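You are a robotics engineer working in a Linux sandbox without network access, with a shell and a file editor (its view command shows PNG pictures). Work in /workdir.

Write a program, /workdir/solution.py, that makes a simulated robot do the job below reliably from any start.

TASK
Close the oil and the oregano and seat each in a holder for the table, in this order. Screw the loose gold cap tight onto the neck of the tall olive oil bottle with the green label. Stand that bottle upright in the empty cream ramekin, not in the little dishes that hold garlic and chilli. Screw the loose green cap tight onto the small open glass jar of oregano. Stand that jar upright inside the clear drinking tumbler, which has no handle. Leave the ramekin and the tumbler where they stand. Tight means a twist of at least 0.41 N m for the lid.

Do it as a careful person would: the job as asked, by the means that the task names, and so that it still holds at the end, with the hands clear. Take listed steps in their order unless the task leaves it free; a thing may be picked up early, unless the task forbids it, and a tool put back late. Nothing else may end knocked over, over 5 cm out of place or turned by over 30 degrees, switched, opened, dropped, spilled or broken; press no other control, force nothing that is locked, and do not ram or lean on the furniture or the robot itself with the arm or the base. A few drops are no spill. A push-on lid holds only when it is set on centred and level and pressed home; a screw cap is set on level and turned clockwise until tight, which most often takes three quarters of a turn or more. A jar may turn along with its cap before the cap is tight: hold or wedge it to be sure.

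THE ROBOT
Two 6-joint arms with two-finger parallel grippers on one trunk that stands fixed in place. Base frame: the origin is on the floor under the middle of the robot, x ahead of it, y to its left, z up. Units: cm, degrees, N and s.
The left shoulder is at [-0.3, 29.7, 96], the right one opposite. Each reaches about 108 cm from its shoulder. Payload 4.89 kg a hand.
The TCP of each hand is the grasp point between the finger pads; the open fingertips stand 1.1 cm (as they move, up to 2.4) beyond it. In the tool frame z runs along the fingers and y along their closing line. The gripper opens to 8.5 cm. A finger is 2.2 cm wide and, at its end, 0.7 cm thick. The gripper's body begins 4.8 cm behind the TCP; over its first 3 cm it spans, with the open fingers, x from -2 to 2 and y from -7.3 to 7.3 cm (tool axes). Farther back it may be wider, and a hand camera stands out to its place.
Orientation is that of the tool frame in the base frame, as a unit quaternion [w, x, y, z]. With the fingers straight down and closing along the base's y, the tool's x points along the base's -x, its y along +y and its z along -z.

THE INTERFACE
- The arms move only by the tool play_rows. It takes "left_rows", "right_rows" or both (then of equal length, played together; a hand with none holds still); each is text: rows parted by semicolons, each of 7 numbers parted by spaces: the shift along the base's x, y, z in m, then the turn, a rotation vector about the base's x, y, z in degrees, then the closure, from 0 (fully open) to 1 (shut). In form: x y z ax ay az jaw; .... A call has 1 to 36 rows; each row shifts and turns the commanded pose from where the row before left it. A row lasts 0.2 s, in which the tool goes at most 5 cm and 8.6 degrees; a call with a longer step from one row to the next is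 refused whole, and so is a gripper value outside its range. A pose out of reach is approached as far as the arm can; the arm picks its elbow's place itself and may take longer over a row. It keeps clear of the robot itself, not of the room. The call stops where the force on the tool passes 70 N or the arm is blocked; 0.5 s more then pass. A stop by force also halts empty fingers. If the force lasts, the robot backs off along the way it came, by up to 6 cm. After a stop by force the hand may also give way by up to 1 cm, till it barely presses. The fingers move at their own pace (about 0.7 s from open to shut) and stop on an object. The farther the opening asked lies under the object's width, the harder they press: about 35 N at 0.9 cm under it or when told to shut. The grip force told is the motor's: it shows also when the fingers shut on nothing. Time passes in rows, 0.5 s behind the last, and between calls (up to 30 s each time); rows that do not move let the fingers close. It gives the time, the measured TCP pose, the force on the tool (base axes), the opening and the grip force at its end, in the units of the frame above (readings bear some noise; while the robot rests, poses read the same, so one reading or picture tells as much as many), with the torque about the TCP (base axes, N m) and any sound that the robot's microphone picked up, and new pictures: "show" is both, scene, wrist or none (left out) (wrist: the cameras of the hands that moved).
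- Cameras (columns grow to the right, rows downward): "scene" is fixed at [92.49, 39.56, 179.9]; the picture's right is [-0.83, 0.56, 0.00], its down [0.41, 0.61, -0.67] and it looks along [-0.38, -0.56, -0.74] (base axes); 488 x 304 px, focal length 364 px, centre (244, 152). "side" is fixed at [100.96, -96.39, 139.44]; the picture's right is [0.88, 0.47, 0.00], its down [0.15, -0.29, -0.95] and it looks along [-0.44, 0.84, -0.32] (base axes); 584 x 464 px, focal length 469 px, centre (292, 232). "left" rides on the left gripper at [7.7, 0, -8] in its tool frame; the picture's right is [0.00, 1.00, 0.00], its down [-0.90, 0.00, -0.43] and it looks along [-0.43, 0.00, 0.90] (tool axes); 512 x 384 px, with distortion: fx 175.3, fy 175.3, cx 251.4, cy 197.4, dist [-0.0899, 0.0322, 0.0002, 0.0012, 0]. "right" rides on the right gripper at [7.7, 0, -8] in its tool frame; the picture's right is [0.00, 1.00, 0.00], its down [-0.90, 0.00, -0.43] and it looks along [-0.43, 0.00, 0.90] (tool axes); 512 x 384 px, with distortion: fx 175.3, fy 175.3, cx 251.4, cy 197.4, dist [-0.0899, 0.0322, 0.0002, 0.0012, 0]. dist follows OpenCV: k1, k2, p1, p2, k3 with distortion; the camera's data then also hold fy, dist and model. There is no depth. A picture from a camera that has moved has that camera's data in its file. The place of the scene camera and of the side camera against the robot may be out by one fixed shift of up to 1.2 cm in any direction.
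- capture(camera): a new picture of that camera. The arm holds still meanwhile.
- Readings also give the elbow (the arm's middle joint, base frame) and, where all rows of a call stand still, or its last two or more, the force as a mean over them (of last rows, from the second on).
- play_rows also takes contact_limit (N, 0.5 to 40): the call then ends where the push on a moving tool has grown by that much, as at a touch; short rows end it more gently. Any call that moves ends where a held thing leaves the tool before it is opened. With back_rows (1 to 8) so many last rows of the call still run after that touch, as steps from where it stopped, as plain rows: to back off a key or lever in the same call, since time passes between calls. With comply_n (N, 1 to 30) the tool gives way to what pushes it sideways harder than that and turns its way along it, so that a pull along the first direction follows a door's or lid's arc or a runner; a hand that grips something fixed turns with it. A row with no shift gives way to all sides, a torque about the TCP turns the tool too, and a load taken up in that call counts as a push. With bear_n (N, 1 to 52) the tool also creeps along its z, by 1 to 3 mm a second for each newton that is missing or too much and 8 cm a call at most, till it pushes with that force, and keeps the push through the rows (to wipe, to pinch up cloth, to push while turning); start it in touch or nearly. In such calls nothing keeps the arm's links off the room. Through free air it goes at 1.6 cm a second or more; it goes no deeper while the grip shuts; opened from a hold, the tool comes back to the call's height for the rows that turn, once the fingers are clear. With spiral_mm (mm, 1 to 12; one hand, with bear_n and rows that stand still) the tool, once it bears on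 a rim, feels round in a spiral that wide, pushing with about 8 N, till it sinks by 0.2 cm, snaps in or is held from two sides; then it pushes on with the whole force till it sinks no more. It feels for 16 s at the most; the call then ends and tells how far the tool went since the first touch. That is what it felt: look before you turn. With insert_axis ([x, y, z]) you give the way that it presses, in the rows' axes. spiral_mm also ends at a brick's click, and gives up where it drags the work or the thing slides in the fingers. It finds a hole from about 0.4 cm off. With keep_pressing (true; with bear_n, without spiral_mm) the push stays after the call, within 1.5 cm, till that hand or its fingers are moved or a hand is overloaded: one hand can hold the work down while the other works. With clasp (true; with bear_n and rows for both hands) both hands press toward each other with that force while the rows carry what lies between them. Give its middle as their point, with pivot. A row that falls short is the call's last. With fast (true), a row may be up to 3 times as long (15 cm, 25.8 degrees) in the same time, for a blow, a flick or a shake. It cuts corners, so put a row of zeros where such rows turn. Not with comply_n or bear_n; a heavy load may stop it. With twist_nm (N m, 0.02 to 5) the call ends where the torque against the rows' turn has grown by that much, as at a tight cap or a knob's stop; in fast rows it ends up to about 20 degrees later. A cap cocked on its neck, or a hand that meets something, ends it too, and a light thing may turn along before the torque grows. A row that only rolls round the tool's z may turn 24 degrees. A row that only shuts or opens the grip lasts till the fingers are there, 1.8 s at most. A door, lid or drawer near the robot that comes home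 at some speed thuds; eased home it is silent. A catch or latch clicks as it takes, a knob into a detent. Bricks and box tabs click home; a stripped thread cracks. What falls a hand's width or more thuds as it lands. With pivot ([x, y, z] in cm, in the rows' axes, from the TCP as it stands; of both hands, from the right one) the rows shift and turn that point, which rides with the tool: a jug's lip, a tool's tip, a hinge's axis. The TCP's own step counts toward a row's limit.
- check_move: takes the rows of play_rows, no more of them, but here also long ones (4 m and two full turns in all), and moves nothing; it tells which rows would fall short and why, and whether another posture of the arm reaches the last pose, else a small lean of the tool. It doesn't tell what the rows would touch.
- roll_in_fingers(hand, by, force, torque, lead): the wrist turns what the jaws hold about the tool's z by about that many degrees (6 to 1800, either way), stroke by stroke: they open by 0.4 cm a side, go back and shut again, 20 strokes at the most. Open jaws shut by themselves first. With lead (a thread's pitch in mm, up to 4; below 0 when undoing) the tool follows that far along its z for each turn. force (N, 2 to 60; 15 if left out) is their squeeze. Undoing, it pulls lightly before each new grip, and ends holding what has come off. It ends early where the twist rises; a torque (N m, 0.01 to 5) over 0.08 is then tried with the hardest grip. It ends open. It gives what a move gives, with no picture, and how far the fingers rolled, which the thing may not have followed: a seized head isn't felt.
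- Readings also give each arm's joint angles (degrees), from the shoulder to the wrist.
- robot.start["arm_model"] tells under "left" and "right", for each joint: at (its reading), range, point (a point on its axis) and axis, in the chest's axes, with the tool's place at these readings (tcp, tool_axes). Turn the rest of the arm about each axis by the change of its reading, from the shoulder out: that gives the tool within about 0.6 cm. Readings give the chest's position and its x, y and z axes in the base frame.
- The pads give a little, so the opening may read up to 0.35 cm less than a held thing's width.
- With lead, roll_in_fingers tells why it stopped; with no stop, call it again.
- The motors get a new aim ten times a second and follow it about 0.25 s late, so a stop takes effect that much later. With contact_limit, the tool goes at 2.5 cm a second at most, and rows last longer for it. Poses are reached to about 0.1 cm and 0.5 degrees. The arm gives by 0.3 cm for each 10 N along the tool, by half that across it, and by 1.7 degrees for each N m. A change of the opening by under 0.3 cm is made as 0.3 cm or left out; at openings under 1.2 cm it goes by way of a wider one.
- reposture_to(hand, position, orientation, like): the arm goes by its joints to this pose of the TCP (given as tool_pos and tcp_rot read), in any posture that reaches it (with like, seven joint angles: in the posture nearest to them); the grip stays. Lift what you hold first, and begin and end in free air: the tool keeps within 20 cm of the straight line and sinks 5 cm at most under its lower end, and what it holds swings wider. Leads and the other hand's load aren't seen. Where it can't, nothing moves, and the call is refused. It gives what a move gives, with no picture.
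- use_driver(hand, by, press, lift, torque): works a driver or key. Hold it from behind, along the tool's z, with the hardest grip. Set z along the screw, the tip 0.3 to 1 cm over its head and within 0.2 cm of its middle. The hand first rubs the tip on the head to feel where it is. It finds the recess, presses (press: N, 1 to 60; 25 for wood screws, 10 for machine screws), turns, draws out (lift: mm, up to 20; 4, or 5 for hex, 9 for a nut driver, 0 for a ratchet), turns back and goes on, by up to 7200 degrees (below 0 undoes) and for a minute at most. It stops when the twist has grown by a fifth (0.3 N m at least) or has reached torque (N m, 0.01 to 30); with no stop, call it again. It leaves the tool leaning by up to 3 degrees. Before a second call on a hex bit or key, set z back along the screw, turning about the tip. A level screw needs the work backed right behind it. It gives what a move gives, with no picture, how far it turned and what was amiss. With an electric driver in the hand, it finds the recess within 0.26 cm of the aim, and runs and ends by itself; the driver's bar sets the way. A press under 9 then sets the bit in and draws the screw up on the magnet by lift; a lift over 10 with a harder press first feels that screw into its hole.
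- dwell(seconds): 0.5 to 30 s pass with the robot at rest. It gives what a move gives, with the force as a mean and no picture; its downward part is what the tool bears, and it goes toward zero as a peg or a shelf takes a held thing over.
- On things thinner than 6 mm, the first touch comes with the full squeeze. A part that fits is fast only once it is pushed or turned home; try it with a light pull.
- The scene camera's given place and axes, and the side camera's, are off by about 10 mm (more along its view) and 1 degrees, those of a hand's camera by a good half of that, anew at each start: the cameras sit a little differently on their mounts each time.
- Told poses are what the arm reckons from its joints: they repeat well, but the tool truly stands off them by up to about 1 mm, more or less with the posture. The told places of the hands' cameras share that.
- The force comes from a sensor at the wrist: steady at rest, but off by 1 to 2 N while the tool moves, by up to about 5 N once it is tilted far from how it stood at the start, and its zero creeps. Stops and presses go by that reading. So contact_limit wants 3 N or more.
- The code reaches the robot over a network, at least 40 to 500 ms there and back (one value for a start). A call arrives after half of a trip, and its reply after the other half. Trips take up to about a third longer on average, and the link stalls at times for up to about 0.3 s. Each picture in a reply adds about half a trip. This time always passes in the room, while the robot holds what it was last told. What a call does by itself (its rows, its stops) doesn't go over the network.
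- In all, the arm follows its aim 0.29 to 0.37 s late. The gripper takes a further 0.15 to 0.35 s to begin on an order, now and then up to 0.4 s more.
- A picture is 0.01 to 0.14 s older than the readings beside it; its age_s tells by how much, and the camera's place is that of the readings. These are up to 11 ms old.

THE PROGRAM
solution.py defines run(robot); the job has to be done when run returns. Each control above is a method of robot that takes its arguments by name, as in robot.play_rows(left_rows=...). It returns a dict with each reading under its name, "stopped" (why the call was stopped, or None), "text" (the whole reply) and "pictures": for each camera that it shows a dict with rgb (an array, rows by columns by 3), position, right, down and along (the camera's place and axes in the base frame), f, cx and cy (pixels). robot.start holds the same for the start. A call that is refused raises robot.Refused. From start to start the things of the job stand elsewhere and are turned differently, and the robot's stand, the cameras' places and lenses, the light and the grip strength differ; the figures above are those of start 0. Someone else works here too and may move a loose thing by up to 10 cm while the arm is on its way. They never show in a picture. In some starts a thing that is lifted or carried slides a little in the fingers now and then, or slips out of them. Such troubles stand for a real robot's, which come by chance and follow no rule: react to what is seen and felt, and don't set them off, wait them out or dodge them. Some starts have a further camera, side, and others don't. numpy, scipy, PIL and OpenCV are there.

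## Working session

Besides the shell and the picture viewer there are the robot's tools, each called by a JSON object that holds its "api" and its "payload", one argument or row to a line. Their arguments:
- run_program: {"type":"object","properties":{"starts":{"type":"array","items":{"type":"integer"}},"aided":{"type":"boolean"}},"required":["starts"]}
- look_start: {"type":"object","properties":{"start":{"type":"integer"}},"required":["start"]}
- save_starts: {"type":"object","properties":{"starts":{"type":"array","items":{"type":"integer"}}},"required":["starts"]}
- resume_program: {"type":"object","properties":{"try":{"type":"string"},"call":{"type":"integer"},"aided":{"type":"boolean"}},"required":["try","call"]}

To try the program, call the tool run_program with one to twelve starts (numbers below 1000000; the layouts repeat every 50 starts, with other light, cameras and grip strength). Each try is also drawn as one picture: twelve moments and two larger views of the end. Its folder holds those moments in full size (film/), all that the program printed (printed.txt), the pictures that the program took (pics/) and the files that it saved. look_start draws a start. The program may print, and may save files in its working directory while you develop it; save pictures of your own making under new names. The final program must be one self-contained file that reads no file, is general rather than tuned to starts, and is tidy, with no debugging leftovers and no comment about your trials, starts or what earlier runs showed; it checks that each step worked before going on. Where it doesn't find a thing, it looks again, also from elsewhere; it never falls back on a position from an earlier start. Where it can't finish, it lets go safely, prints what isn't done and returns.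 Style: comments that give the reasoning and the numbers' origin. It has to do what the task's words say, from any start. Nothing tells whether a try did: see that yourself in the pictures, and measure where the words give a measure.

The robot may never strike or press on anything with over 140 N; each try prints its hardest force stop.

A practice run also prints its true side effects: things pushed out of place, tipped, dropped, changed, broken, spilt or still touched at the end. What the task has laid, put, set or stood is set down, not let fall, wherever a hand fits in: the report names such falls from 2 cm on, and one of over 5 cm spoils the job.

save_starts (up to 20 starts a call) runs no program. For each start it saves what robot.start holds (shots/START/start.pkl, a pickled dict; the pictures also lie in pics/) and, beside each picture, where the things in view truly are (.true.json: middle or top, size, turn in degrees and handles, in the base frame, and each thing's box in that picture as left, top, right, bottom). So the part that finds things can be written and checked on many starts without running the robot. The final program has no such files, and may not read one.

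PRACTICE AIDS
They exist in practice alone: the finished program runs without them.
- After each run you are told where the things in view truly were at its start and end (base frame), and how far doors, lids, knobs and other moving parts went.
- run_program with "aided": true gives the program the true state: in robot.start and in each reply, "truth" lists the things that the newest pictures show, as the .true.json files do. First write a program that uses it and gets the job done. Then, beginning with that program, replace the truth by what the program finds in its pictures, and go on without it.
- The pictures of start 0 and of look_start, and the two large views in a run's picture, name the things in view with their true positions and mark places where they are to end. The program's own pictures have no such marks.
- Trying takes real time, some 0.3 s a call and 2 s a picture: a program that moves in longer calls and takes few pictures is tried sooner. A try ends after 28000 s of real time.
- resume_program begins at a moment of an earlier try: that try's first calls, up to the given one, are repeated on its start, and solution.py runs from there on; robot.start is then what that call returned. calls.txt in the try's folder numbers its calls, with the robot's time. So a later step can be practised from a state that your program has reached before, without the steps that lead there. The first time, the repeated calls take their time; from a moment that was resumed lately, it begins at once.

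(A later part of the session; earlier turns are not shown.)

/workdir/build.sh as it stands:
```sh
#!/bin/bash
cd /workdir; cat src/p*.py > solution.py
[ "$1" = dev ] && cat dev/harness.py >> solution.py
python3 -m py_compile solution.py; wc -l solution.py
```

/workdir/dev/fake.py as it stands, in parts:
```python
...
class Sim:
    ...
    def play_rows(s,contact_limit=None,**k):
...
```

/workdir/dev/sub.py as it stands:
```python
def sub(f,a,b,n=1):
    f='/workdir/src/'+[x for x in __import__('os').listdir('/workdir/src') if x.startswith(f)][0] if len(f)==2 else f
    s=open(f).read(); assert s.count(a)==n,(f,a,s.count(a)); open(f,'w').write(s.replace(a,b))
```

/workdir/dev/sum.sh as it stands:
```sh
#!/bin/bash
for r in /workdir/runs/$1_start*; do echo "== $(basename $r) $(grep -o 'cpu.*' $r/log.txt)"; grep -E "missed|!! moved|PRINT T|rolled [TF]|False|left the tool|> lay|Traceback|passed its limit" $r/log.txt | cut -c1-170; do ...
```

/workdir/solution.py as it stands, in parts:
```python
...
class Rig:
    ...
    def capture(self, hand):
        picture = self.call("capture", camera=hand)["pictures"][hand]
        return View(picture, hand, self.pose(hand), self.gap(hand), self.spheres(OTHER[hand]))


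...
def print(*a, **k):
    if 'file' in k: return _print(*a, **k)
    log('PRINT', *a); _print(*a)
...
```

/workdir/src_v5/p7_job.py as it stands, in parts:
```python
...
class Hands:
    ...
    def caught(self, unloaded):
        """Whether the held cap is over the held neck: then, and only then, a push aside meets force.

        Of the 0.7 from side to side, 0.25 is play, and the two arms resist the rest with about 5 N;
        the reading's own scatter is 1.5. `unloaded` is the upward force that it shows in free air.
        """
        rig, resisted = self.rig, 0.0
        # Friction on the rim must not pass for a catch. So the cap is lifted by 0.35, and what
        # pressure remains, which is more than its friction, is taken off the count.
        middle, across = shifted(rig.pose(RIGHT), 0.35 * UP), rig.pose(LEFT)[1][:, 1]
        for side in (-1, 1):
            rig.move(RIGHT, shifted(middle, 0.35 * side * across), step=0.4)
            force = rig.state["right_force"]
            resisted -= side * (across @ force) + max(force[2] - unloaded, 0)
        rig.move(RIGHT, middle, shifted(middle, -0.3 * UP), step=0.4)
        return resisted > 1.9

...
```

{"api": "run_program", "payload": {
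  "starts": [234,235,236,237,238,239,250,251,252,253,254,255],
  "aided": true
}}

```text
start 234: the program ran to its end; ended at 604 s after 214 calls; force stops 0; side effects: none; picture: runs/033_start234/film.png
truly, at the start (base frame, cm): olive oil bottle middle [81.1, 10.7, 105.8], turned 93.0 degrees; ramekin middle [74.4, 38.9, 93.7], turned -57.0 degrees; spice jar middle [68.9, -16.9, 96.4], turned 78.0 degrees; tumbler middle [82.5, -26.5, 96.0], turned -106.0 degrees
truly, at the end (base frame, cm): olive oil bottle middle [74.3, 39.0, 106.6], turned 95.0 degrees; ramekin middle [74.3, 39.0, 93.7], turned -57.0 degrees; spice jar middle [82.2, -25.5, 97.6], turned 51.0 degrees; tumbler middle [82.5, -26.5, 96.0], turned -106.0 degrees; lid middle [74.3, 38.9, 120.3], turned 47.0 degrees; lid middle [82.2, -25.5, 102.0], turned -178.0 degrees
truly, parts that move: back left burner knob turns from 0 (shut) to 165 (open) degrees: 0 at the start, 0 to 0 on the way, 0 at the end; top drawer slides from 0 (shut) to 575 (open) mm: 0 at the start, 0 to 0 on the way, 0 at the end; second drawer slides from 0 (shut) to 575 (open) mm: 0 at the start, 0 to 0 on the way, 0 at the end; kitchen scale tare button slides from 0 (shut) to 2 (open) mm: -0 at the start, -0 to -0 on the way, -0 at the end
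Both are closed and stand in their holders.

start 235: the program ran to its end; ended at 522 s after 210 calls; force stops 0; side effects: none; picture: runs/033_start235/film.png
truly, at the start (base frame, cm): olive oil bottle middle [59.8, 16.5, 105.8], turned -19.0 degrees; ramekin middle [74.0, 28.3, 93.7], turned 87.0 degrees; spice jar middle [73.4, -1.2, 96.4], turned 156.0 degrees; tumbler middle [76.1, -28.0, 96.0], turned -15.0 degrees
truly, at the end (base frame, cm): olive oil bottle middle [73.7, 28.3, 106.6], turned -5.0 degrees; ramekin middle [73.8, 28.3, 93.7], turned 88.0 degrees; spice jar middle [75.8, -28.0, 97.6], turned 142.0 degrees; tumbler middle [76.1, -28.0, 96.0], turned -15.0 degrees; lid middle [73.7, 28.3, 120.3], turned 61.0 degrees; lid middle [75.8, -28.0, 102.0], turned 90.0 degrees
truly, parts that move: kitchen scale tare button slides from 0 (shut) to 2 (open) mm: -0 at the start, -0 to -0 on the way, -0 at the end; back left burner knob turns from 0 (shut) to 165 (open) degrees: 0 at the start, 0 to 0 on the way, 0 at the end; top drawer slides from 0 (shut) to 575 (open) mm: 0 at the start, 0 to 0 on the way, 0 at the end; second drawer slides from 0 (shut) to 575 (open) mm: 0 at the start, 0 to 0 on the way, 0 at the end
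Both are closed and stand in their holders.

start 236: the program ran to its end; ended at 564 s after 209 calls; force stops 0; side effects: none; picture: runs/033_start236/film.png
truly, at the start (base frame, cm): olive oil bottle middle [76.7, 2.3, 105.8], turned -144.0 degrees; ramekin middle [80.9, 27.0, 93.7], turned -67.0 degrees; spice jar middle [70.4, -18.8, 96.4], turned -19.0 degrees; tumbler middle [76.5, -37.0, 96.0], turned 141.0 degrees
truly, at the end (base frame, cm): olive oil bottle middle [80.8, 27.0, 106.6], turned -95.0 degrees; ramekin middle [80.7, 27.0, 93.7], turned -67.0 degrees; spice jar middle [76.2, -36.9, 97.6], turned -33.0 degrees; tumbler middle [76.5, -37.0, 96.0], turned 141.0 degrees; lid middle [80.8, 27.0, 120.3], turned 26.0 degrees; lid middle [76.2, -36.9, 102.0], turned 78.0 degrees
truly, parts that move: back left burner knob turns from 0 (shut) to 165 (open) degrees: 0 at the start, 0 to 0 on the way, 0 at the end; top drawer slides from 0 (shut) to 575 (open) mm: 0 at the start, 0 to 0 on the way, 0 at the end; second drawer slides from 0 (shut) to 575 (open) mm: 0 at the start, 0 to 0 on the way, 0 at the end; kitchen scale tare button slides from 0 (shut) to 2 (open) mm: -0 at the start, -0 to -0 on the way, -0 at the end
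Both are closed and stand in their holders.

start 237: the program ran to its end; ended at 541 s after 208 calls; force stops 0; side effects: none; picture: runs/033_start237/film.png
truly, at the start (base frame, cm): olive oil bottle middle [83.2, 14.6, 105.8], turned 97.0 degrees; ramekin middle [72.6, 33.3, 93.7], turned -79.0 degrees; spice jar middle [77.1, 3.1, 96.4], turned -93.0 degrees; tumbler middle [81.3, -10.3, 96.0], turned -104.0 degrees
truly, at the end (base frame, cm): olive oil bottle middle [72.6, 33.2, 106.6], turned 89.0 degrees; ramekin middle [72.6, 33.3, 93.7], turned -78.0 degrees; spice jar middle [81.1, -10.5, 97.6], turned -125.0 degrees; tumbler middle [81.3, -10.3, 96.0], turned -104.0 degrees; lid middle [72.6, 33.2, 120.3], turned 61.0 degrees
truly, parts that move: back left burner knob turns from 0 (shut) to 165 (open) degrees: 0 at the start, 0 to 0 on the way, 0 at the end; top drawer slides from 0 (shut) to 575 (open) mm: 0 at the start, 0 to 0 on the way, 0 at the end; second drawer slides from 0 (shut) to 575 (open) mm: 0 at the start, 0 to 0 on the way, 0 at the end
Both are closed and stand in their holders.

start 238: the program ran to its end; ended at 645 s after 264 calls; force stops 0; side effects: none; picture: runs/033_start238/film.png
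truly, at the start (base frame, cm): olive oil bottle middle [78.6, -13.0, 105.8], turned 82.0 degrees; ramekin middle [78.8, 15.8, 93.7], turned -7.0 degrees; spice jar middle [63.7, -10.2, 96.4], turned 168.0 degrees; tumbler middle [69.9, -35.5, 96.0], turned 92.0 degrees
truly, at the end (base frame, cm): olive oil bottle middle [78.8, 15.8, 106.6], turned 80.0 degrees; ramekin middle [78.8, 15.8, 93.7], turned -7.0 degrees; spice jar middle [69.7, -35.8, 97.6], turned 146.0 degrees; tumbler middle [69.9, -35.5, 96.0], turned 92.0 degrees; lid middle [69.7, -35.8, 102.0], turned -55.0 degrees; lid middle [78.8, 15.8, 120.4], turned -60.0 degrees
truly, parts that move: back left burner knob turns from 0 (shut) to 165 (open) degrees: 0 at the start, 0 to 0 on the way, 0 at the end; top drawer slides from 0 (shut) to 575 (open) mm: 0 at the start, 0 to 0 on the way, 0 at the end; second drawer slides from 0 (shut) to 575 (open) mm: 0 at the start, 0 to 0 on the way, 0 at the end; front left burner knob turns from 0 (shut) to 165 (open) degrees: 0 at the start, 0 to 0 on the way, 0 at the end
Trouble in screwing the gold cap onto the bottle: the gold cap stopped on the rim of the bottle.
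Both are closed and stand in their holders.

start 239: the program ran to its end; ended at 619 s after 220 calls; force stops 0; side effects: none; picture: runs/033_start239/film.png
truly, at the start (base frame, cm): olive oil bottle middle [79.6, 14.3, 105.8], turned -96.0 degrees; ramekin middle [70.3, 19.5, 93.7], turned 87.0 degrees; spice jar middle [83.4, -29.0, 96.4], turned 83.0 degrees; tumbler middle [71.1, -41.5, 96.0], turned 105.0 degrees
truly, at the end (base frame, cm): olive oil bottle middle [70.2, 19.5, 106.6], turned -98.0 degrees; ramekin middle [70.3, 19.5, 93.7], turned 87.0 degrees; spice jar middle [71.2, -41.6, 97.6], turned 56.0 degrees; tumbler middle [71.1, -41.5, 96.0], turned 105.0 degrees; lid middle [70.2, 19.5, 120.3], turned 26.0 degrees; lid middle [71.2, -41.6, 102.0], turned 80.0 degrees
truly, parts that move: back left burner knob turns from 0 (shut) to 165 (open) degrees: 0 at the start, 0 to 0 on the way, 0 at the end; top drawer slides from 0 (shut) to 575 (open) mm: 0 at the start, 0 to 0 on the way, 0 at the end; second drawer slides from 0 (shut) to 575 (open) mm: 0 at the start, 0 to 0 on the way, 0 at the end; front left burner knob turns from 0 (shut) to 165 (open) degrees: 0 at the start, 0 to 0 on the way, 0 at the end
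Both are closed and stand in their holders.

start 250: the program ran to its end; ended at 538 s after 202 calls; force stops 0; side effects: none; picture: runs/033_start250/film.png
truly, at the start (base frame, cm): olive oil bottle middle [77.4, 6.1, 105.8], turned 1.0 degrees; ramekin middle [64.8, 12.5, 93.7], turned -22.0 degrees; spice jar middle [72.4, -11.0, 96.4], turned 18.0 degrees; tumbler middle [78.5, -51.4, 96.0], turned 171.0 degrees
truly, at the end (base frame, cm): olive oil bottle middle [64.7, 12.4, 106.6], turned -18.0 degrees; ramekin middle [64.8, 12.5, 93.7], turned -22.0 degrees; spice jar middle [78.2, -51.3, 97.6], turned -3.0 degrees; tumbler middle [78.5, -51.4, 96.0], turned 171.0 degrees; lid middle [64.7, 12.4, 120.3], turned -12.0 degrees; lid middle [78.2, -51.3, 102.0], turned 100.0 degrees
truly, parts that move: kitchen scale tare button slides from 0 (shut) to 2 (open) mm: -0 at the start, -0 to -0 on the way, -0 at the end; top drawer slides from 0 (shut) to 575 (open) mm: 0 at the start, 0 to 0 on the way, 0 at the end; second drawer slides from 0 (shut) to 575 (open) mm: 0 at the start, 0 to 0 on the way, 0 at the end; back left burner knob turns from 0 (shut) to 165 (open) degrees: 0 at the start, 0 to 0 on the way, 0 at the end
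Both are closed and stand in their holders.

start 251: the program ran to its end; ended at 516 s after 207 calls; force stops 0; side effects: none; picture: runs/033_start251/film.png
truly, at the start (base frame, cm): olive oil bottle middle [72.8, -0.9, 105.8], turned -141.0 degrees; ramekin middle [69.9, 23.1, 93.7], turned 155.0 degrees; spice jar middle [65.1, -22.0, 96.4], turned -14.0 degrees; tumbler middle [71.8, -34.5, 96.0], turned 105.0 degrees
truly, at the end (base frame, cm): olive oil bottle middle [69.9, 23.1, 106.6], turned -100.0 degrees; ramekin middle [69.9, 23.1, 93.7], turned 155.0 degrees; spice jar middle [71.5, -33.4, 97.6], turned -52.0 degrees; tumbler middle [71.8, -34.5, 96.0], turned 105.0 degrees; lid middle [69.9, 23.1, 120.3], turned 9.0 degrees; lid middle [71.5, -33.4, 102.0], turned 56.0 degrees
truly, parts that move: kitchen scale tare button slides from 0 (shut) to 2 (open) mm: -0 at the start, -0 to -0 on the way, -0 at the end; back left burner knob turns from 0 (shut) to 165 (open) degrees: 0 at the start, 0 to 0 on the way, 0 at the end; top drawer slides from 0 (shut) to 575 (open) mm: 0 at the start, 0 to 0 on the way, 0 at the end; second drawer slides from 0 (shut) to 575 (open) mm: 0 at the start, 0 to 0 on the way, 0 at the end
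Both are closed and stand in their holders.

start 252: the program ran to its end; ended at 609 s after 211 calls; force stops 0; side effects: none; picture: runs/033_start252/film.png
truly, at the start (base frame, cm): olive oil bottle middle [69.1, 10.1, 105.8], turned -22.0 degrees; ramekin middle [86.6, 21.4, 93.7], turned 93.0 degrees; spice jar middle [67.7, -24.6, 96.4], turned 114.0 degrees; tumbler middle [77.0, -26.8, 96.0], turned -4.0 degrees
truly, at the end (base frame, cm): olive oil bottle middle [86.6, 21.4, 106.6], turned -3.0 degrees; ramekin middle [86.6, 21.4, 93.7], turned 93.0 degrees; spice jar middle [76.7, -26.6, 97.6], turned 79.0 degrees; tumbler middle [77.0, -26.8, 96.0], turned -4.0 degrees; lid middle [76.7, -26.6, 102.0], turned 71.0 degrees; lid middle [86.6, 21.4, 120.3], turned 63.0 degrees
truly, parts that move: top drawer slides from 0 (shut) to 575 (open) mm: 0 at the start, 0 to 0 on the way, 0 at the end; back left burner knob turns from 0 (shut) to 165 (open) degrees: 0 at the start, 0 to 0 on the way, 0 at the end; second drawer slides from 0 (shut) to 575 (open) mm: 0 at the start, 0 to 0 on the way, 0 at the end; kitchen scale tare button slides from 0 (shut) to 2 (open) mm: -0 at the start, -0 to -0 on the way, -0 at the end
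Both are closed and stand in their holders.

start 253: the program ran to its end; ended at 606 s after 215 calls; force stops 0; side effects: none; picture: runs/033_start253/film.png
truly, at the start (base frame, cm): olive oil bottle middle [76.0, 0.7, 105.8], turned -109.0 degrees; ramekin middle [77.2, 45.0, 93.7], turned 170.0 degrees; spice jar middle [82.0, 9.4, 96.4], turned -35.0 degrees; tumbler middle [64.0, -31.1, 96.0], turned 173.0 degrees
truly, at the end (base frame, cm): olive oil bottle middle [77.3, 45.0, 106.6], turned -78.0 degrees; ramekin middle [77.2, 45.0, 93.7], turned 170.0 degrees; spice jar middle [63.9, -31.1, 97.6], turned -64.0 degrees; tumbler middle [64.0, -31.1, 96.0], turned 173.0 degrees; lid middle [77.3, 45.0, 120.3], turned 43.0 degrees; lid middle [63.9, -31.1, 102.0], turned 31.0 degrees
truly, parts that move: back left burner knob turns from 0 (shut) to 165 (open) degrees: 0 at the start, 0 to 0 on the way, 0 at the end; top drawer slides from 0 (shut) to 575 (open) mm: 0 at the start, 0 to 0 on the way, 0 at the end; second drawer slides from 0 (shut) to 575 (open) mm: 0 at the start, 0 to 0 on the way, 0 at the end; kitchen scale tare button slides from 0 (shut) to 2 (open) mm: -0 at the start, -0 to -0 on the way, -0 at the end; front left burner knob turns from 0 (shut) to 165 (open) degrees: 0 at the start, 0 to 0 on the way, 0 at the end
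Both are closed and stand in their holders.

start 254: the program ran to its end; ended at 590 s after 202 calls; force stops 0; side effects: none; picture: runs/033_start254/film.png
truly, at the start (base frame, cm): olive oil bottle middle [70.9, 1.6, 105.8], turned 177.0 degrees; ramekin middle [72.8, 26.2, 93.7], turned 103.0 degrees; spice jar middle [80.8, -12.2, 96.4], turned 44.0 degrees; tumbler middle [66.2, -16.7, 96.0], turned -174.0 degrees
truly, at the end (base frame, cm): olive oil bottle middle [72.8, 26.2, 106.6], turned 175.0 degrees; ramekin middle [72.8, 26.2, 93.7], turned 103.0 degrees; spice jar middle [66.1, -16.6, 97.6], turned 25.0 degrees; tumbler middle [66.2, -16.7, 96.0], turned -174.0 degrees; lid middle [72.8, 26.2, 120.3], turned 3.0 degrees; lid middle [66.1, -16.6, 102.0], turned 87.0 degrees
truly, parts that move: back left burner knob turns from 0 (shut) to 165 (open) degrees: 0 at the start, 0 to 0 on the way, 0 at the end; top drawer slides from 0 (shut) to 575 (open) mm: 0 at the start, 0 to 0 on the way, 0 at the end; second drawer slides from 0 (shut) to 575 (open) mm: 0 at the start, 0 to 0 on the way, 0 at the end
Both are closed and stand in their holders.

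start 255: the program ran to its end; ended at 530 s after 210 calls; force stops 0; side effects: none; picture: runs/033_start255/film.png
truly, at the start (base frame, cm): olive oil bottle middle [75.6, -7.4, 105.8], turned 51.0 degrees; ramekin middle [72.9, 24.4, 93.7], turned 55.0 degrees; spice jar middle [74.1, -23.7, 96.4], turned 53.0 degrees; tumbler middle [77.0, -33.4, 96.0], turned -13.0 degrees
truly, at the end (base frame, cm): olive oil bottle middle [72.7, 24.4, 106.6], turned 84.0 degrees; ramekin middle [72.8, 24.3, 93.7], turned 55.0 degrees; spice jar middle [76.7, -33.4, 97.6], turned 30.0 degrees; tumbler middle [77.0, -33.4, 96.0], turned -13.0 degrees; lid middle [72.7, 24.4, 120.3], turned 27.0 degrees; lid middle [76.7, -33.4, 102.0], turned 84.0 degrees
truly, parts that move: back left burner knob turns from 0 (shut) to 165 (open) degrees: 0 at the start, 0 to 0 on the way, 0 at the end; top drawer slides from 0 (shut) to 575 (open) mm: 0 at the start, 0 to 0 on the way, 0 at the end; second drawer slides from 0 (shut) to 575 (open) mm: 0 at the start, 0 to 0 on the way, 0 at the end
Both are closed and stand in their holders.
```

```bash
cd /workdir; dev/sum.sh 033; for s in 234 251; do grep -A14 "carry jar" runs/033_start$s/log.txt | tail -16 | head -9| cut -c1-190; done; grep -A22 "> seat gold" runs/033_start238/log.txt | head -24 | cut -c1-190; grep "truth green" runs/033_start237/log.txt
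```

```text
== 033_start234 cpu 75 calls 214 pics 50
  91.0 > lay bottle (call 34)
 284.3     rolled True 278.0
 524.6     rolled True 286.0
== 033_start235 cpu 44 calls 210 pics 48
 222.5     rolled True 277.0
 361.2     confirm jar [37] score 0.34 False [73.31 -1.12 91.4 ] err [-0.09  0.08  0.  ] tilt 0.0/0  
 438.6     rolled True 286.0
== 033_start236 cpu 57 calls 209 pics 48
 233.3     rolled True 275.0
 389.8     confirm jar [36] score 0.39 False [ 70.39 -18.76  91.4 ] err [-0.01  0.04  0.  ] tilt 0.0/0  
 482.6     rolled True 284.0
== 033_start237 cpu 61 calls 208 pics 48
 247.8     rolled True 288.0
 460.7     rolled True 266.0
== 033_start238 cpu 69 calls 264 pics 64
 183.9     caught False
 185.8     insert gold cap False [ 74.49 -19.21 122.05] err [ 0.   -0.   -0.05] tilt 0.6/2 gap 3.25 F [-0.1, 0.0, 0.1] T [0.01, 0.01, -0.02]
 185.8 PRINT Trouble in screwing the gold cap onto the bottle: the gold cap stopped on the rim of the bottle.
 203.5 > lay bottle (call 80)
 370.6     rolled True 296.0
 568.2     rolled True 322.0
== 033_start239 cpu 75 calls 220 pics 53
 260.4     rolled True 266.0
 437.4     confirm jar [41] score 0.41 False [ 83.98 -27.97  91.4 ] err [ 0.08 -0.07  0.  ] tilt 0.0/0  
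 536.4     rolled True 304.0
== 033_start250 cpu 56 calls 202 pics 46
 228.6     rolled True 270.0
 452.9     rolled True 308.0
== 033_start251 cpu 46 calls 207 pics 46
 132.4     missed {'tumbler'} [19] err [ 0.   -0.06  0.  ] tilt 0.0/0
 212.3     rolled True 281.0
 436.4     rolled True 327.0
== 033_start252 cpu 67 calls 211 pics 48
 269.7     rolled True 280.0
 433.1     confirm jar [37] score 0.36 False [ 67.69 -24.5   91.4 ] err [-0.01  0.1   0.  ] tilt 0.0/0  
 523.8     rolled True 294.0
== 033_start253 cpu 64 calls 215 pics 49
 252.4     rolled True 280.0
 518.4     rolled True 308.0
== 033_start254 cpu 70 calls 202 pics 46
 273.7     rolled True 267.0
 504.3     rolled True 295.0
== 033_start255 cpu 53 calls 210 pics 48
 213.4     rolled True 256.0
 445.5     rolled True 295.0
 580.0     carry jar  [ 82.6  -26.35 102.43] err [0.   0.05 0.03] tilt 0.0/0 gap 3.88 F [0.0, -0.1, -1.4] T [0.01, -0.01, 0.0]
 580.0     confirm tumbler [47] score 0.69 True [ 82.22 -26.16  91.4 ] err [-0.28  0.34  0.  ] tilt 0.0/0  
 589.6     lower jar 0.009999999999990905 [ 82.28 -26.1   92.61] err [-0.02  0.1   0.01] tilt 0.0/0 gap 3.88 F [0.0, -0.5, 0.7] T [0.09, 0.02, 0.01]
 589.6     insert jar True [ 82.28 -26.1   92.61] err [-0.02  0.1   0.01] tilt 0.0/0 gap 3.88 F [0.0, -0.5, 0.7] T [0.09, 0.02, 0.01]
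 589.6 > release jar 1.2 (call 207)
 593.8 > check_stands jar tumbler (call 209)
 599.7     confirm jar [49] score 0.66 True [ 82.16 -25.38  92.6 ] err [-0.04  0.12  0.  ] tilt 0.0/0  
 599.7     sees_round tumbler [48, 49] score 0.81 True [ 82.22 -26.16  91.4 ] err [-0.28  0.34  0.  ] tilt 0.0/0  
 599.7 > let_go (call 213)
 492.6     carry jar  [ 71.5  -34.62 102.47] err [-0.09 -0.03 -0.03] tilt 0.2/0 gap 3.87 F [-1.2, -0.2, -0.7] T [0.03, -0.15, 0.02]
 492.6     confirm tumbler [43] score 0.72 True [ 71.4  -34.82  91.4 ] err [-0.4  -0.32  0.  ] tilt 0.0/0  
 502.3     lower jar 0.01999999999999602 [ 71.47 -34.81  92.62] err [-0.13 -0.01  0.02] tilt 0.0/0 gap 3.87 F [-0.9, -0.4, 0.9] T [0.07, -0.13, 0.0]
 502.3     insert jar True [ 71.47 -34.81  92.62] err [-0.13 -0.01  0.02] tilt 0.0/0 gap 3.87 F [-0.9, -0.4, 0.9] T [0.07, -0.13, 0.0]
 502.3 > release jar 1.2 (call 200)
 506.7 > check_stands jar tumbler (call 202)
 512.8     confirm jar [45] score 0.66 True [ 71.38 -33.6   92.6 ] err [-0.12 -0.2   0.  ] tilt 0.0/0  
 512.8     sees_round tumbler [44, 45] score 0.80 True [ 71.4  -34.82  91.4 ] err [-0.4  -0.32  0.  ] tilt 0.0/0  
 512.8 > let_go (call 206)
 150.1 > seat gold cap bottle (call 66)
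 157.0     carry gold cap  [ 74.43 -19.23 122.05] err [-0.07 -0.02 -0.05] tilt 0.3/0 gap 3.25 F [0.0, -0.8, -0.7] T [0.11, 0.02, 0.0]
 159.4     lower gold cap 1.2795523913362103 [ 74.44 -19.26 120.18] err [-0.06 -0.06 -0.02] tilt 0.2/0 gap 3.25 F [-0.5, -0.4, 1.2] T [0.08, -0.05, 0.0]
 177.7   call 70 play_rows ['the right tool went since the first touch: [0.53, -0.04, 0.03]']
 180.7        side force [-5.4, -2.0, 1.4]
 182.2        side force [-1.6, 2.3, 1.0]
 183.9        side force [-1.2, 0.6, 1.3]
 183.9     caught False
 185.8     insert gold cap False [ 74.49 -19.21 122.05] err [ 0.   -0.   -0.05] tilt 0.6/2 gap 3.25 F [-0.1, 0.0, 0.1] T [0.01, 0.01, -0.02]
 185.8 PRINT Trouble in screwing the gold cap onto the bottle: the gold cap stopped on the rim of the bottle.
 185.8 > let_go (call 75)
 185.8 > set_down gold cap (call 75)
 193.9     carry gold cap  [ 81.06 -26.41  93.2 ] err [-0.04 -0.01 -0.  ] tilt 0.0/1 gap 3.25 F [0.6, 0.7, 0.8] T [-0.12, 0.11, 0.02]
 196.2     lower gold cap 0.029401836726336228 [ 81.13 -26.45  91.43] err [ 0.03 -0.05  0.03] tilt 0.0/1 gap 3.25 F [0.5, 0.5, 2.1] T [-0.15, 0.05, 0.02]
 196.2 > release gold cap (call 77)
 203.5 > lay bottle (call 80)
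 204.7   call 81 play_rows STOP stopped in row 3 (left hand): the force on the tool changed by as much as was asked; the commanded pose now li
 204.7 > release bottle (call 81)
 213.6 > survey (call 84)
 241.8     candidates bottle survey 0.71 0.71 [ 74.3 -19.1] | 0.35 0.35 [ 68.7 -60.6] err [-0.16  0.    0.  ] tilt 0.0/0 yaw 1
 241.8     candidates tumbler survey 0.75 0.75 [ 69.9 -35.4] | 0.39 0.39 [76.4 16.7] err [0.02 0.12 0.  ] tilt 0.0/0
 241.8     candidates ramekin survey 0.76 0.76 [78.7 15.9] | 0.28 0.68 [ 94.7 -39.9] err [-0.1   0.08  0.  ] tilt 0.0/0
 241.8     candidates green cap survey 0.72 0.72 [ 70. -10.] | 0.23 0.63 [ 81.1 -26.4] err [-0.03  0.04  0.  ] tilt 0.0/0 (old)
--
 541.2 truth green cap [81.1, -10.5, 102.0] 0 [101.1, 102.9]
```

```bash
cd /workdir && cat > dev/exp11.py <<'EOF'
import numpy as np
def run(robot):
    def tell(what, r=None):
        t = robot.capture(camera='right')
        T = {x['name'] + str(round(x['centre'][2])): (x['centre'], x['tilt']) for x in t['truth'] if x['name'] in ('spice jar', 'tumbler')}
        print(what, t['right_tool_pos'], t['right_tcp_rot'], 'gap', t['right_finger_gap'], t['right_force'], T, (r or {}).get('text', '').count('heard'))
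    tell('start')
    c = 1 - 6.3 / 8.5
    tell('open', robot.play_rows(right_rows=';'.join([f'0 0 0 0 0 0 {c}'] * 3)))
    tell('wait', robot.play_rows(right_rows=';'.join([f'0 0 0 0 0 0 {c}'] * 3)))
    for i in range(3): tell('up', robot.play_rows(right_rows=f'0 0 0.015 0 0 0 {c};0 0 0 0 0 0 {c}'))
EOF
cp dev/exp11.py solution.py
```

```text
(no output)
```

{"api": "resume_program", "payload": {
  "try": "033_start251",
  "call": 200,
  "aided": true
}}

```text
start 251: the program crashed; ended at 503 s after 1 calls; force stops 0; side effects: spice jar/cap is still touched; picture: runs/034_start251/film.png
truly, at the start (base frame, cm): olive oil bottle middle [72.8, -0.9, 105.8], turned -141.0 degrees; ramekin middle [69.9, 23.1, 93.7], turned 155.0 degrees; spice jar middle [65.1, -22.0, 96.4], turned -14.0 degrees; tumbler middle [71.8, -34.5, 96.0], turned 105.0 degrees
truly, at the end (base frame, cm): olive oil bottle middle [69.9, 23.1, 106.6], turned -100.0 degrees; ramekin middle [69.9, 23.1, 93.7], turned 155.0 degrees; spice jar middle [71.6, -34.8, 97.6], turned -54.0 degrees; tumbler middle [71.8, -34.5, 96.0], turned 105.0 degrees; lid middle [71.6, -34.8, 102.1], turned 54.0 degrees; chilli dish middle [88.5, -28.0, 93.7], turned -90.0 degrees; garlic dish middle [89.5, -40.0, 93.7], turned -90.0 degrees; lid middle [69.9, 23.1, 120.3], turned 9.0 degrees; garlic bulb middle [97.5, -47.5, 94.0], turned -10.0 degrees; top drawer middle [85.2, -22.9, 78.5], slid to 0.0 (shut 0.0, open 57.5); salt shaker middle [102.0, -32.5, 95.8], turned -90.0 degrees; fettuccine nest middle [100.3, -17.5, 93.7], turned 10.0 degrees; back left burner knob middle [55.2, -61.5, 83.8], turned to 0.0 degrees (shut 0.0, open 165.0); burner grate middle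 [72.2, -70.0, 92.2], turned -90.0 degrees; pepper mill middle [107.0, -45.0, 100.4], turned -90.0 degrees; frying pan middle [67.9, -79.2, 97.8], turned -118.0 degrees
truly, parts that move: back left burner knob turns from 0 (shut) to 165 (open) degrees: 0 at the start, 0 to 0 on the way, 0 at the end; top drawer slides from 0 (shut) to 575 (open) mm: 0 at the start, 0 to 0 on the way, 0 at the end; second drawer slides from 0 (shut) to 575 (open) mm: 0 at the start, 0 to 0 on the way, 0 at the end
Traceback (most recent call last):
  File "solution.py", line 7, in run
    tell('start')
    ~~~~^^^^^^^^^
  File "solution.py", line 6, in tell
    print(what, t['right_tool_pos'], t['right_tcp_rot'], 'gap', t['right_finger_gap'], t['right_force'], T, (r or {}).get('text', '').count('heard'))
                ~^^^^^^^^^^^^^^^^^^
KeyError: 'right_tool_pos'
```

```bash
cd /workdir && cat > dev/exp11.py <<'EOF'
import numpy as np
def run(robot):
    def tell(what, r):
        t = robot.capture(camera='right')
        T = {x['name'] + str(round(x['centre'][2])): (x['centre'], x['tilt']) for x in t['truth'] if x['name'] in ('spice jar', 'tumbler')}
        print(what, r['right_tool_pos'], r['right_tcp_rot'], 'gap', r['right_finger_gap'], r['right_force'], T)
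    tell('start', robot.start)
    c = 1 - 6.3 / 8.5
    tell('open', robot.play_rows(right_rows=';'.join([f'0 0 0 0 0 0 {c}'] * 3)))
    tell('wait', robot.play_rows(right_rows=';'.join([f'0 0 0 0 0 0 {c}'] * 3)))
    for i in range(3): tell('up', robot.play_rows(right_rows=f'0 0 0.015 0 0 0 {c};0 0 0 0 0 0 {c}'))
EOF
cp dev/exp11.py solution.py
```

```text
(no output)
```

{"api": "resume_program", "payload": {
  "try": "033_start251",
  "call": 200,
  "aided": true
}}

```text
start 251: the program ran to its end; ended at 510 s after 11 calls; force stops 0; side effects: none; picture: runs/035_start251/film.png
truly, at the start (base frame, cm): olive oil bottle middle [72.8, -0.9, 105.8], turned -141.0 degrees; ramekin middle [69.9, 23.1, 93.7], turned 155.0 degrees; spice jar middle [65.1, -22.0, 96.4], turned -14.0 degrees; tumbler middle [71.8, -34.5, 96.0], turned 105.0 degrees
truly, at the end (base frame, cm): olive oil bottle middle [69.9, 23.1, 106.6], turned -100.0 degrees; ramekin middle [69.9, 23.1, 93.7], turned 155.0 degrees; spice jar middle [71.5, -33.4, 97.6], turned -53.0 degrees; tumbler middle [71.8, -34.5, 96.0], turned 105.0 degrees; lid middle [71.5, -33.4, 102.0], turned 55.0 degrees; chilli dish middle [88.5, -28.0, 93.7], turned -90.0 degrees; garlic dish middle [89.5, -40.0, 93.7], turned -90.0 degrees; lid middle [69.9, 23.1, 120.3], turned 9.0 degrees; garlic bulb middle [97.5, -47.5, 94.0], turned -10.0 degrees; salt shaker middle [102.0, -32.5, 95.8], turned -90.0 degrees; top drawer middle [85.2, -22.9, 78.5], slid to 0.0 (shut 0.0, open 57.5); fettuccine nest middle [100.3, -17.5, 93.7], turned 10.0 degrees; pepper mill middle [107.0, -45.0, 100.4], turned -90.0 degrees; burner grate middle [72.2, -70.0, 92.2], turned -90.0 degrees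; back left burner knob middle [55.2, -61.5, 83.8], turned to 0.0 degrees (shut 0.0, open 165.0); frying pan middle [67.9, -79.2, 97.8], turned -118.0 degrees
truly, parts that move: top drawer slides from 0 (shut) to 575 (open) mm: 0 at the start, 0 to 0 on the way, 0 at the end; back left burner knob turns from 0 (shut) to 165 (open) degrees: 0 at the start, 0 to 0 on the way, 0 at the end
start [71.43, -34.8, 103.11] [-0.001, -0.165, 0.986, -0.001] gap 3.87 [-0.9, -0.4, 0.9] {'spice jar98': ([71.6, -34.8, 97.6], 0), 'tumbler96': ([71.8, -34.5, 96.0], 0)}
open [71.43, -34.8, 103.11] [-0.001, -0.165, 0.986, -0.001] gap 6.37 [-0.8, -0.2, 0.0] {'spice jar98': ([71.5, -33.5, 97.6], 0), 'tumbler96': ([71.8, -34.5, 96.0], 0)}
wait [71.43, -34.8, 103.11] [-0.001, -0.165, 0.986, -0.001] gap 6.37 [-0.7, 0.0, 0.1] {'spice jar98': ([71.5, -33.5, 97.6], 0), 'tumbler96': ([71.8, -34.5, 96.0], 0)}
up [71.46, -34.82, 104.6] [-0.001, -0.165, 0.986, -0.001] gap 6.37 [-0.2, 0.2, 0.2] {'spice jar98': ([71.5, -33.4, 97.6], 0), 'tumbler96': ([71.8, -34.5, 96.0], 0)}
up [71.43, -34.79, 106.15] [-0.001, -0.165, 0.986, -0.001] gap 6.37 [-0.9, 0.1, -0.3] {'spice jar98': ([71.5, -33.4, 97.6], 0), 'tumbler96': ([71.8, -34.5, 96.0], 0)}
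up [71.43, -34.81, 107.6] [-0.001, -0.165, 0.986, -0.001] gap 6.37 [-0.7, 0.0, 0.1] {'spice jar98': ([71.5, -33.4, 97.6], 0), 'tumbler96': ([71.8, -34.5, 96.0], 0)}
```

```bash
cd /workdir && cat > dev/exp11.py <<'EOF'
import numpy as np
def run(robot):
    def tell(what, r):
        t = robot.capture(camera='right')
        T = {x['name']: (x['centre'], x['tilt']) for x in t['truth'] if x['name'] in ('spice jar',)}
        print(what, r['right_tool_pos'], 'gap', r['right_finger_gap'], r['right_force'], r['right_wrist_torque'], r['right_gripper_force'], T)
    for gap in (3.7, 4.1, 4.5, 4.9, 5.5, 6.3):
        c = 1 - gap / 8.5
        tell(gap, robot.play_rows(right_rows=';'.join([f'0 0 0 0 0 0 {c}'] * 3)))
    tell('up', robot.play_rows(right_rows=f'0 0 0.04 0 0 0 {c};0 0 0 0 0 0 {c}'))
EOF
cp dev/exp11.py solution.py
```

```text
(no output)
```

{"api": "resume_program", "payload": {
  "try": "033_start251",
  "call": 200,
  "aided": true
}}

```text
start 251: the program ran to its end; ended at 514 s after 14 calls; force stops 0; side effects: none; picture: runs/036_start251/film.png
truly, at the start (base frame, cm): olive oil bottle middle [72.8, -0.9, 105.8], turned -141.0 degrees; ramekin middle [69.9, 23.1, 93.7], turned 155.0 degrees; spice jar middle [65.1, -22.0, 96.4], turned -14.0 degrees; tumbler middle [71.8, -34.5, 96.0], turned 105.0 degrees
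truly, at the end (base frame, cm): olive oil bottle middle [69.9, 23.1, 106.6], turned -100.0 degrees; ramekin middle [69.9, 23.1, 93.7], turned 155.0 degrees; spice jar middle [71.2, -33.6, 97.6], turned -54.0 degrees; tumbler middle [71.8, -34.5, 96.0], turned 105.0 degrees; lid middle [71.2, -33.6, 102.0], turned 54.0 degrees; chilli dish middle [88.5, -28.0, 93.7], turned -90.0 degrees; garlic dish middle [89.5, -40.0, 93.7], turned -90.0 degrees; lid middle [69.9, 23.1, 120.3], turned 9.0 degrees; garlic bulb middle [97.5, -47.5, 94.0], turned -10.0 degrees; salt shaker middle [102.0, -32.5, 95.8], turned -90.0 degrees; top drawer middle [85.2, -22.9, 78.5], slid to 0.0 (shut 0.0, open 57.5); fettuccine nest middle [100.3, -17.5, 93.7], turned 10.0 degrees; pepper mill middle [107.0, -45.0, 100.4], turned -90.0 degrees; burner grate middle [72.2, -70.0, 92.2], turned -90.0 degrees; back left burner knob middle [55.2, -61.5, 83.8], turned to 0.0 degrees (shut 0.0, open 165.0); frying pan middle [67.9, -79.2, 97.8], turned -118.0 degrees
truly, parts that move: top drawer slides from 0 (shut) to 575 (open) mm: 0 at the start, 0 to 0 on the way, 0 at the end; back left burner knob turns from 0 (shut) to 165 (open) degrees: 0 at the start, 0 to 0 on the way, 0 at the end
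3.7 [71.43, -34.8, 103.1] gap 3.87 [-0.7, -0.1, 0.1] [0.04, -0.1, 0.0] 20.9 {'spice jar': ([71.6, -34.8, 97.6], 0)}
4.1 [71.43, -34.8, 103.1] gap 4.13 [-0.9, -0.4, 0.3] [0.08, -0.14, 0.0] 0.0 {'spice jar': ([71.5, -34.7, 97.6], 0)}
4.5 [71.44, -34.8, 103.09] gap 4.51 [-0.7, -0.5, 0.2] [0.1, -0.11, 0.0] 0.0 {'spice jar': ([71.5, -34.4, 97.6], 1)}
4.9 [71.44, -34.8, 103.09] gap 4.93 [-0.8, -0.4, -0.1] [0.07, -0.13, 0.0] 0.0 {'spice jar': ([71.4, -34.2, 97.7], 2)}
5.5 [71.44, -34.79, 103.09] gap 5.52 [-0.7, -0.2, 0.4] [0.06, -0.11, 0.01] 0.0 {'spice jar': ([71.3, -33.8, 97.7], 3)}
6.3 [71.44, -34.79, 103.09] gap 6.32 [-0.9, -0.3, 0.1] [0.08, -0.14, 0.0] 0.0 {'spice jar': ([71.2, -33.6, 97.6], 0)}
up [71.43, -34.79, 107.15] gap 6.32 [-0.6, -0.1, 0.3] [0.01, -0.09, 0.01] 0.1 {'spice jar': ([71.2, -33.6, 97.6], 0)}
```

```bash
cd /workdir && cat > /tmp/ed.py <<'EOF'
exec(open('/workdir/dev/sub.py').read())
sub('p7', '''        # Friction on the rim must not pass for a catch. So the cap is lifted by 0.35, and what
        # pressure remains, which is more than its friction, is taken off the count.
''', '''        # Friction on the rim must not pass for a catch. So the cap is lifted by 0.35, and the
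        # friction of what pressure remains (0.6 of it) is taken off the count.
''')
sub('p7', "(across @ force) + max(force[2] - unloaded, 0)", "(across @ force) + 0.6 * max(force[2] - unloaded, 0)")
sub('p7', "return resisted > 1.9", "return resisted > 2.1")
EOF
python3 /tmp/ed.py; ./build.sh dev
```

```text
1924 solution.py
```

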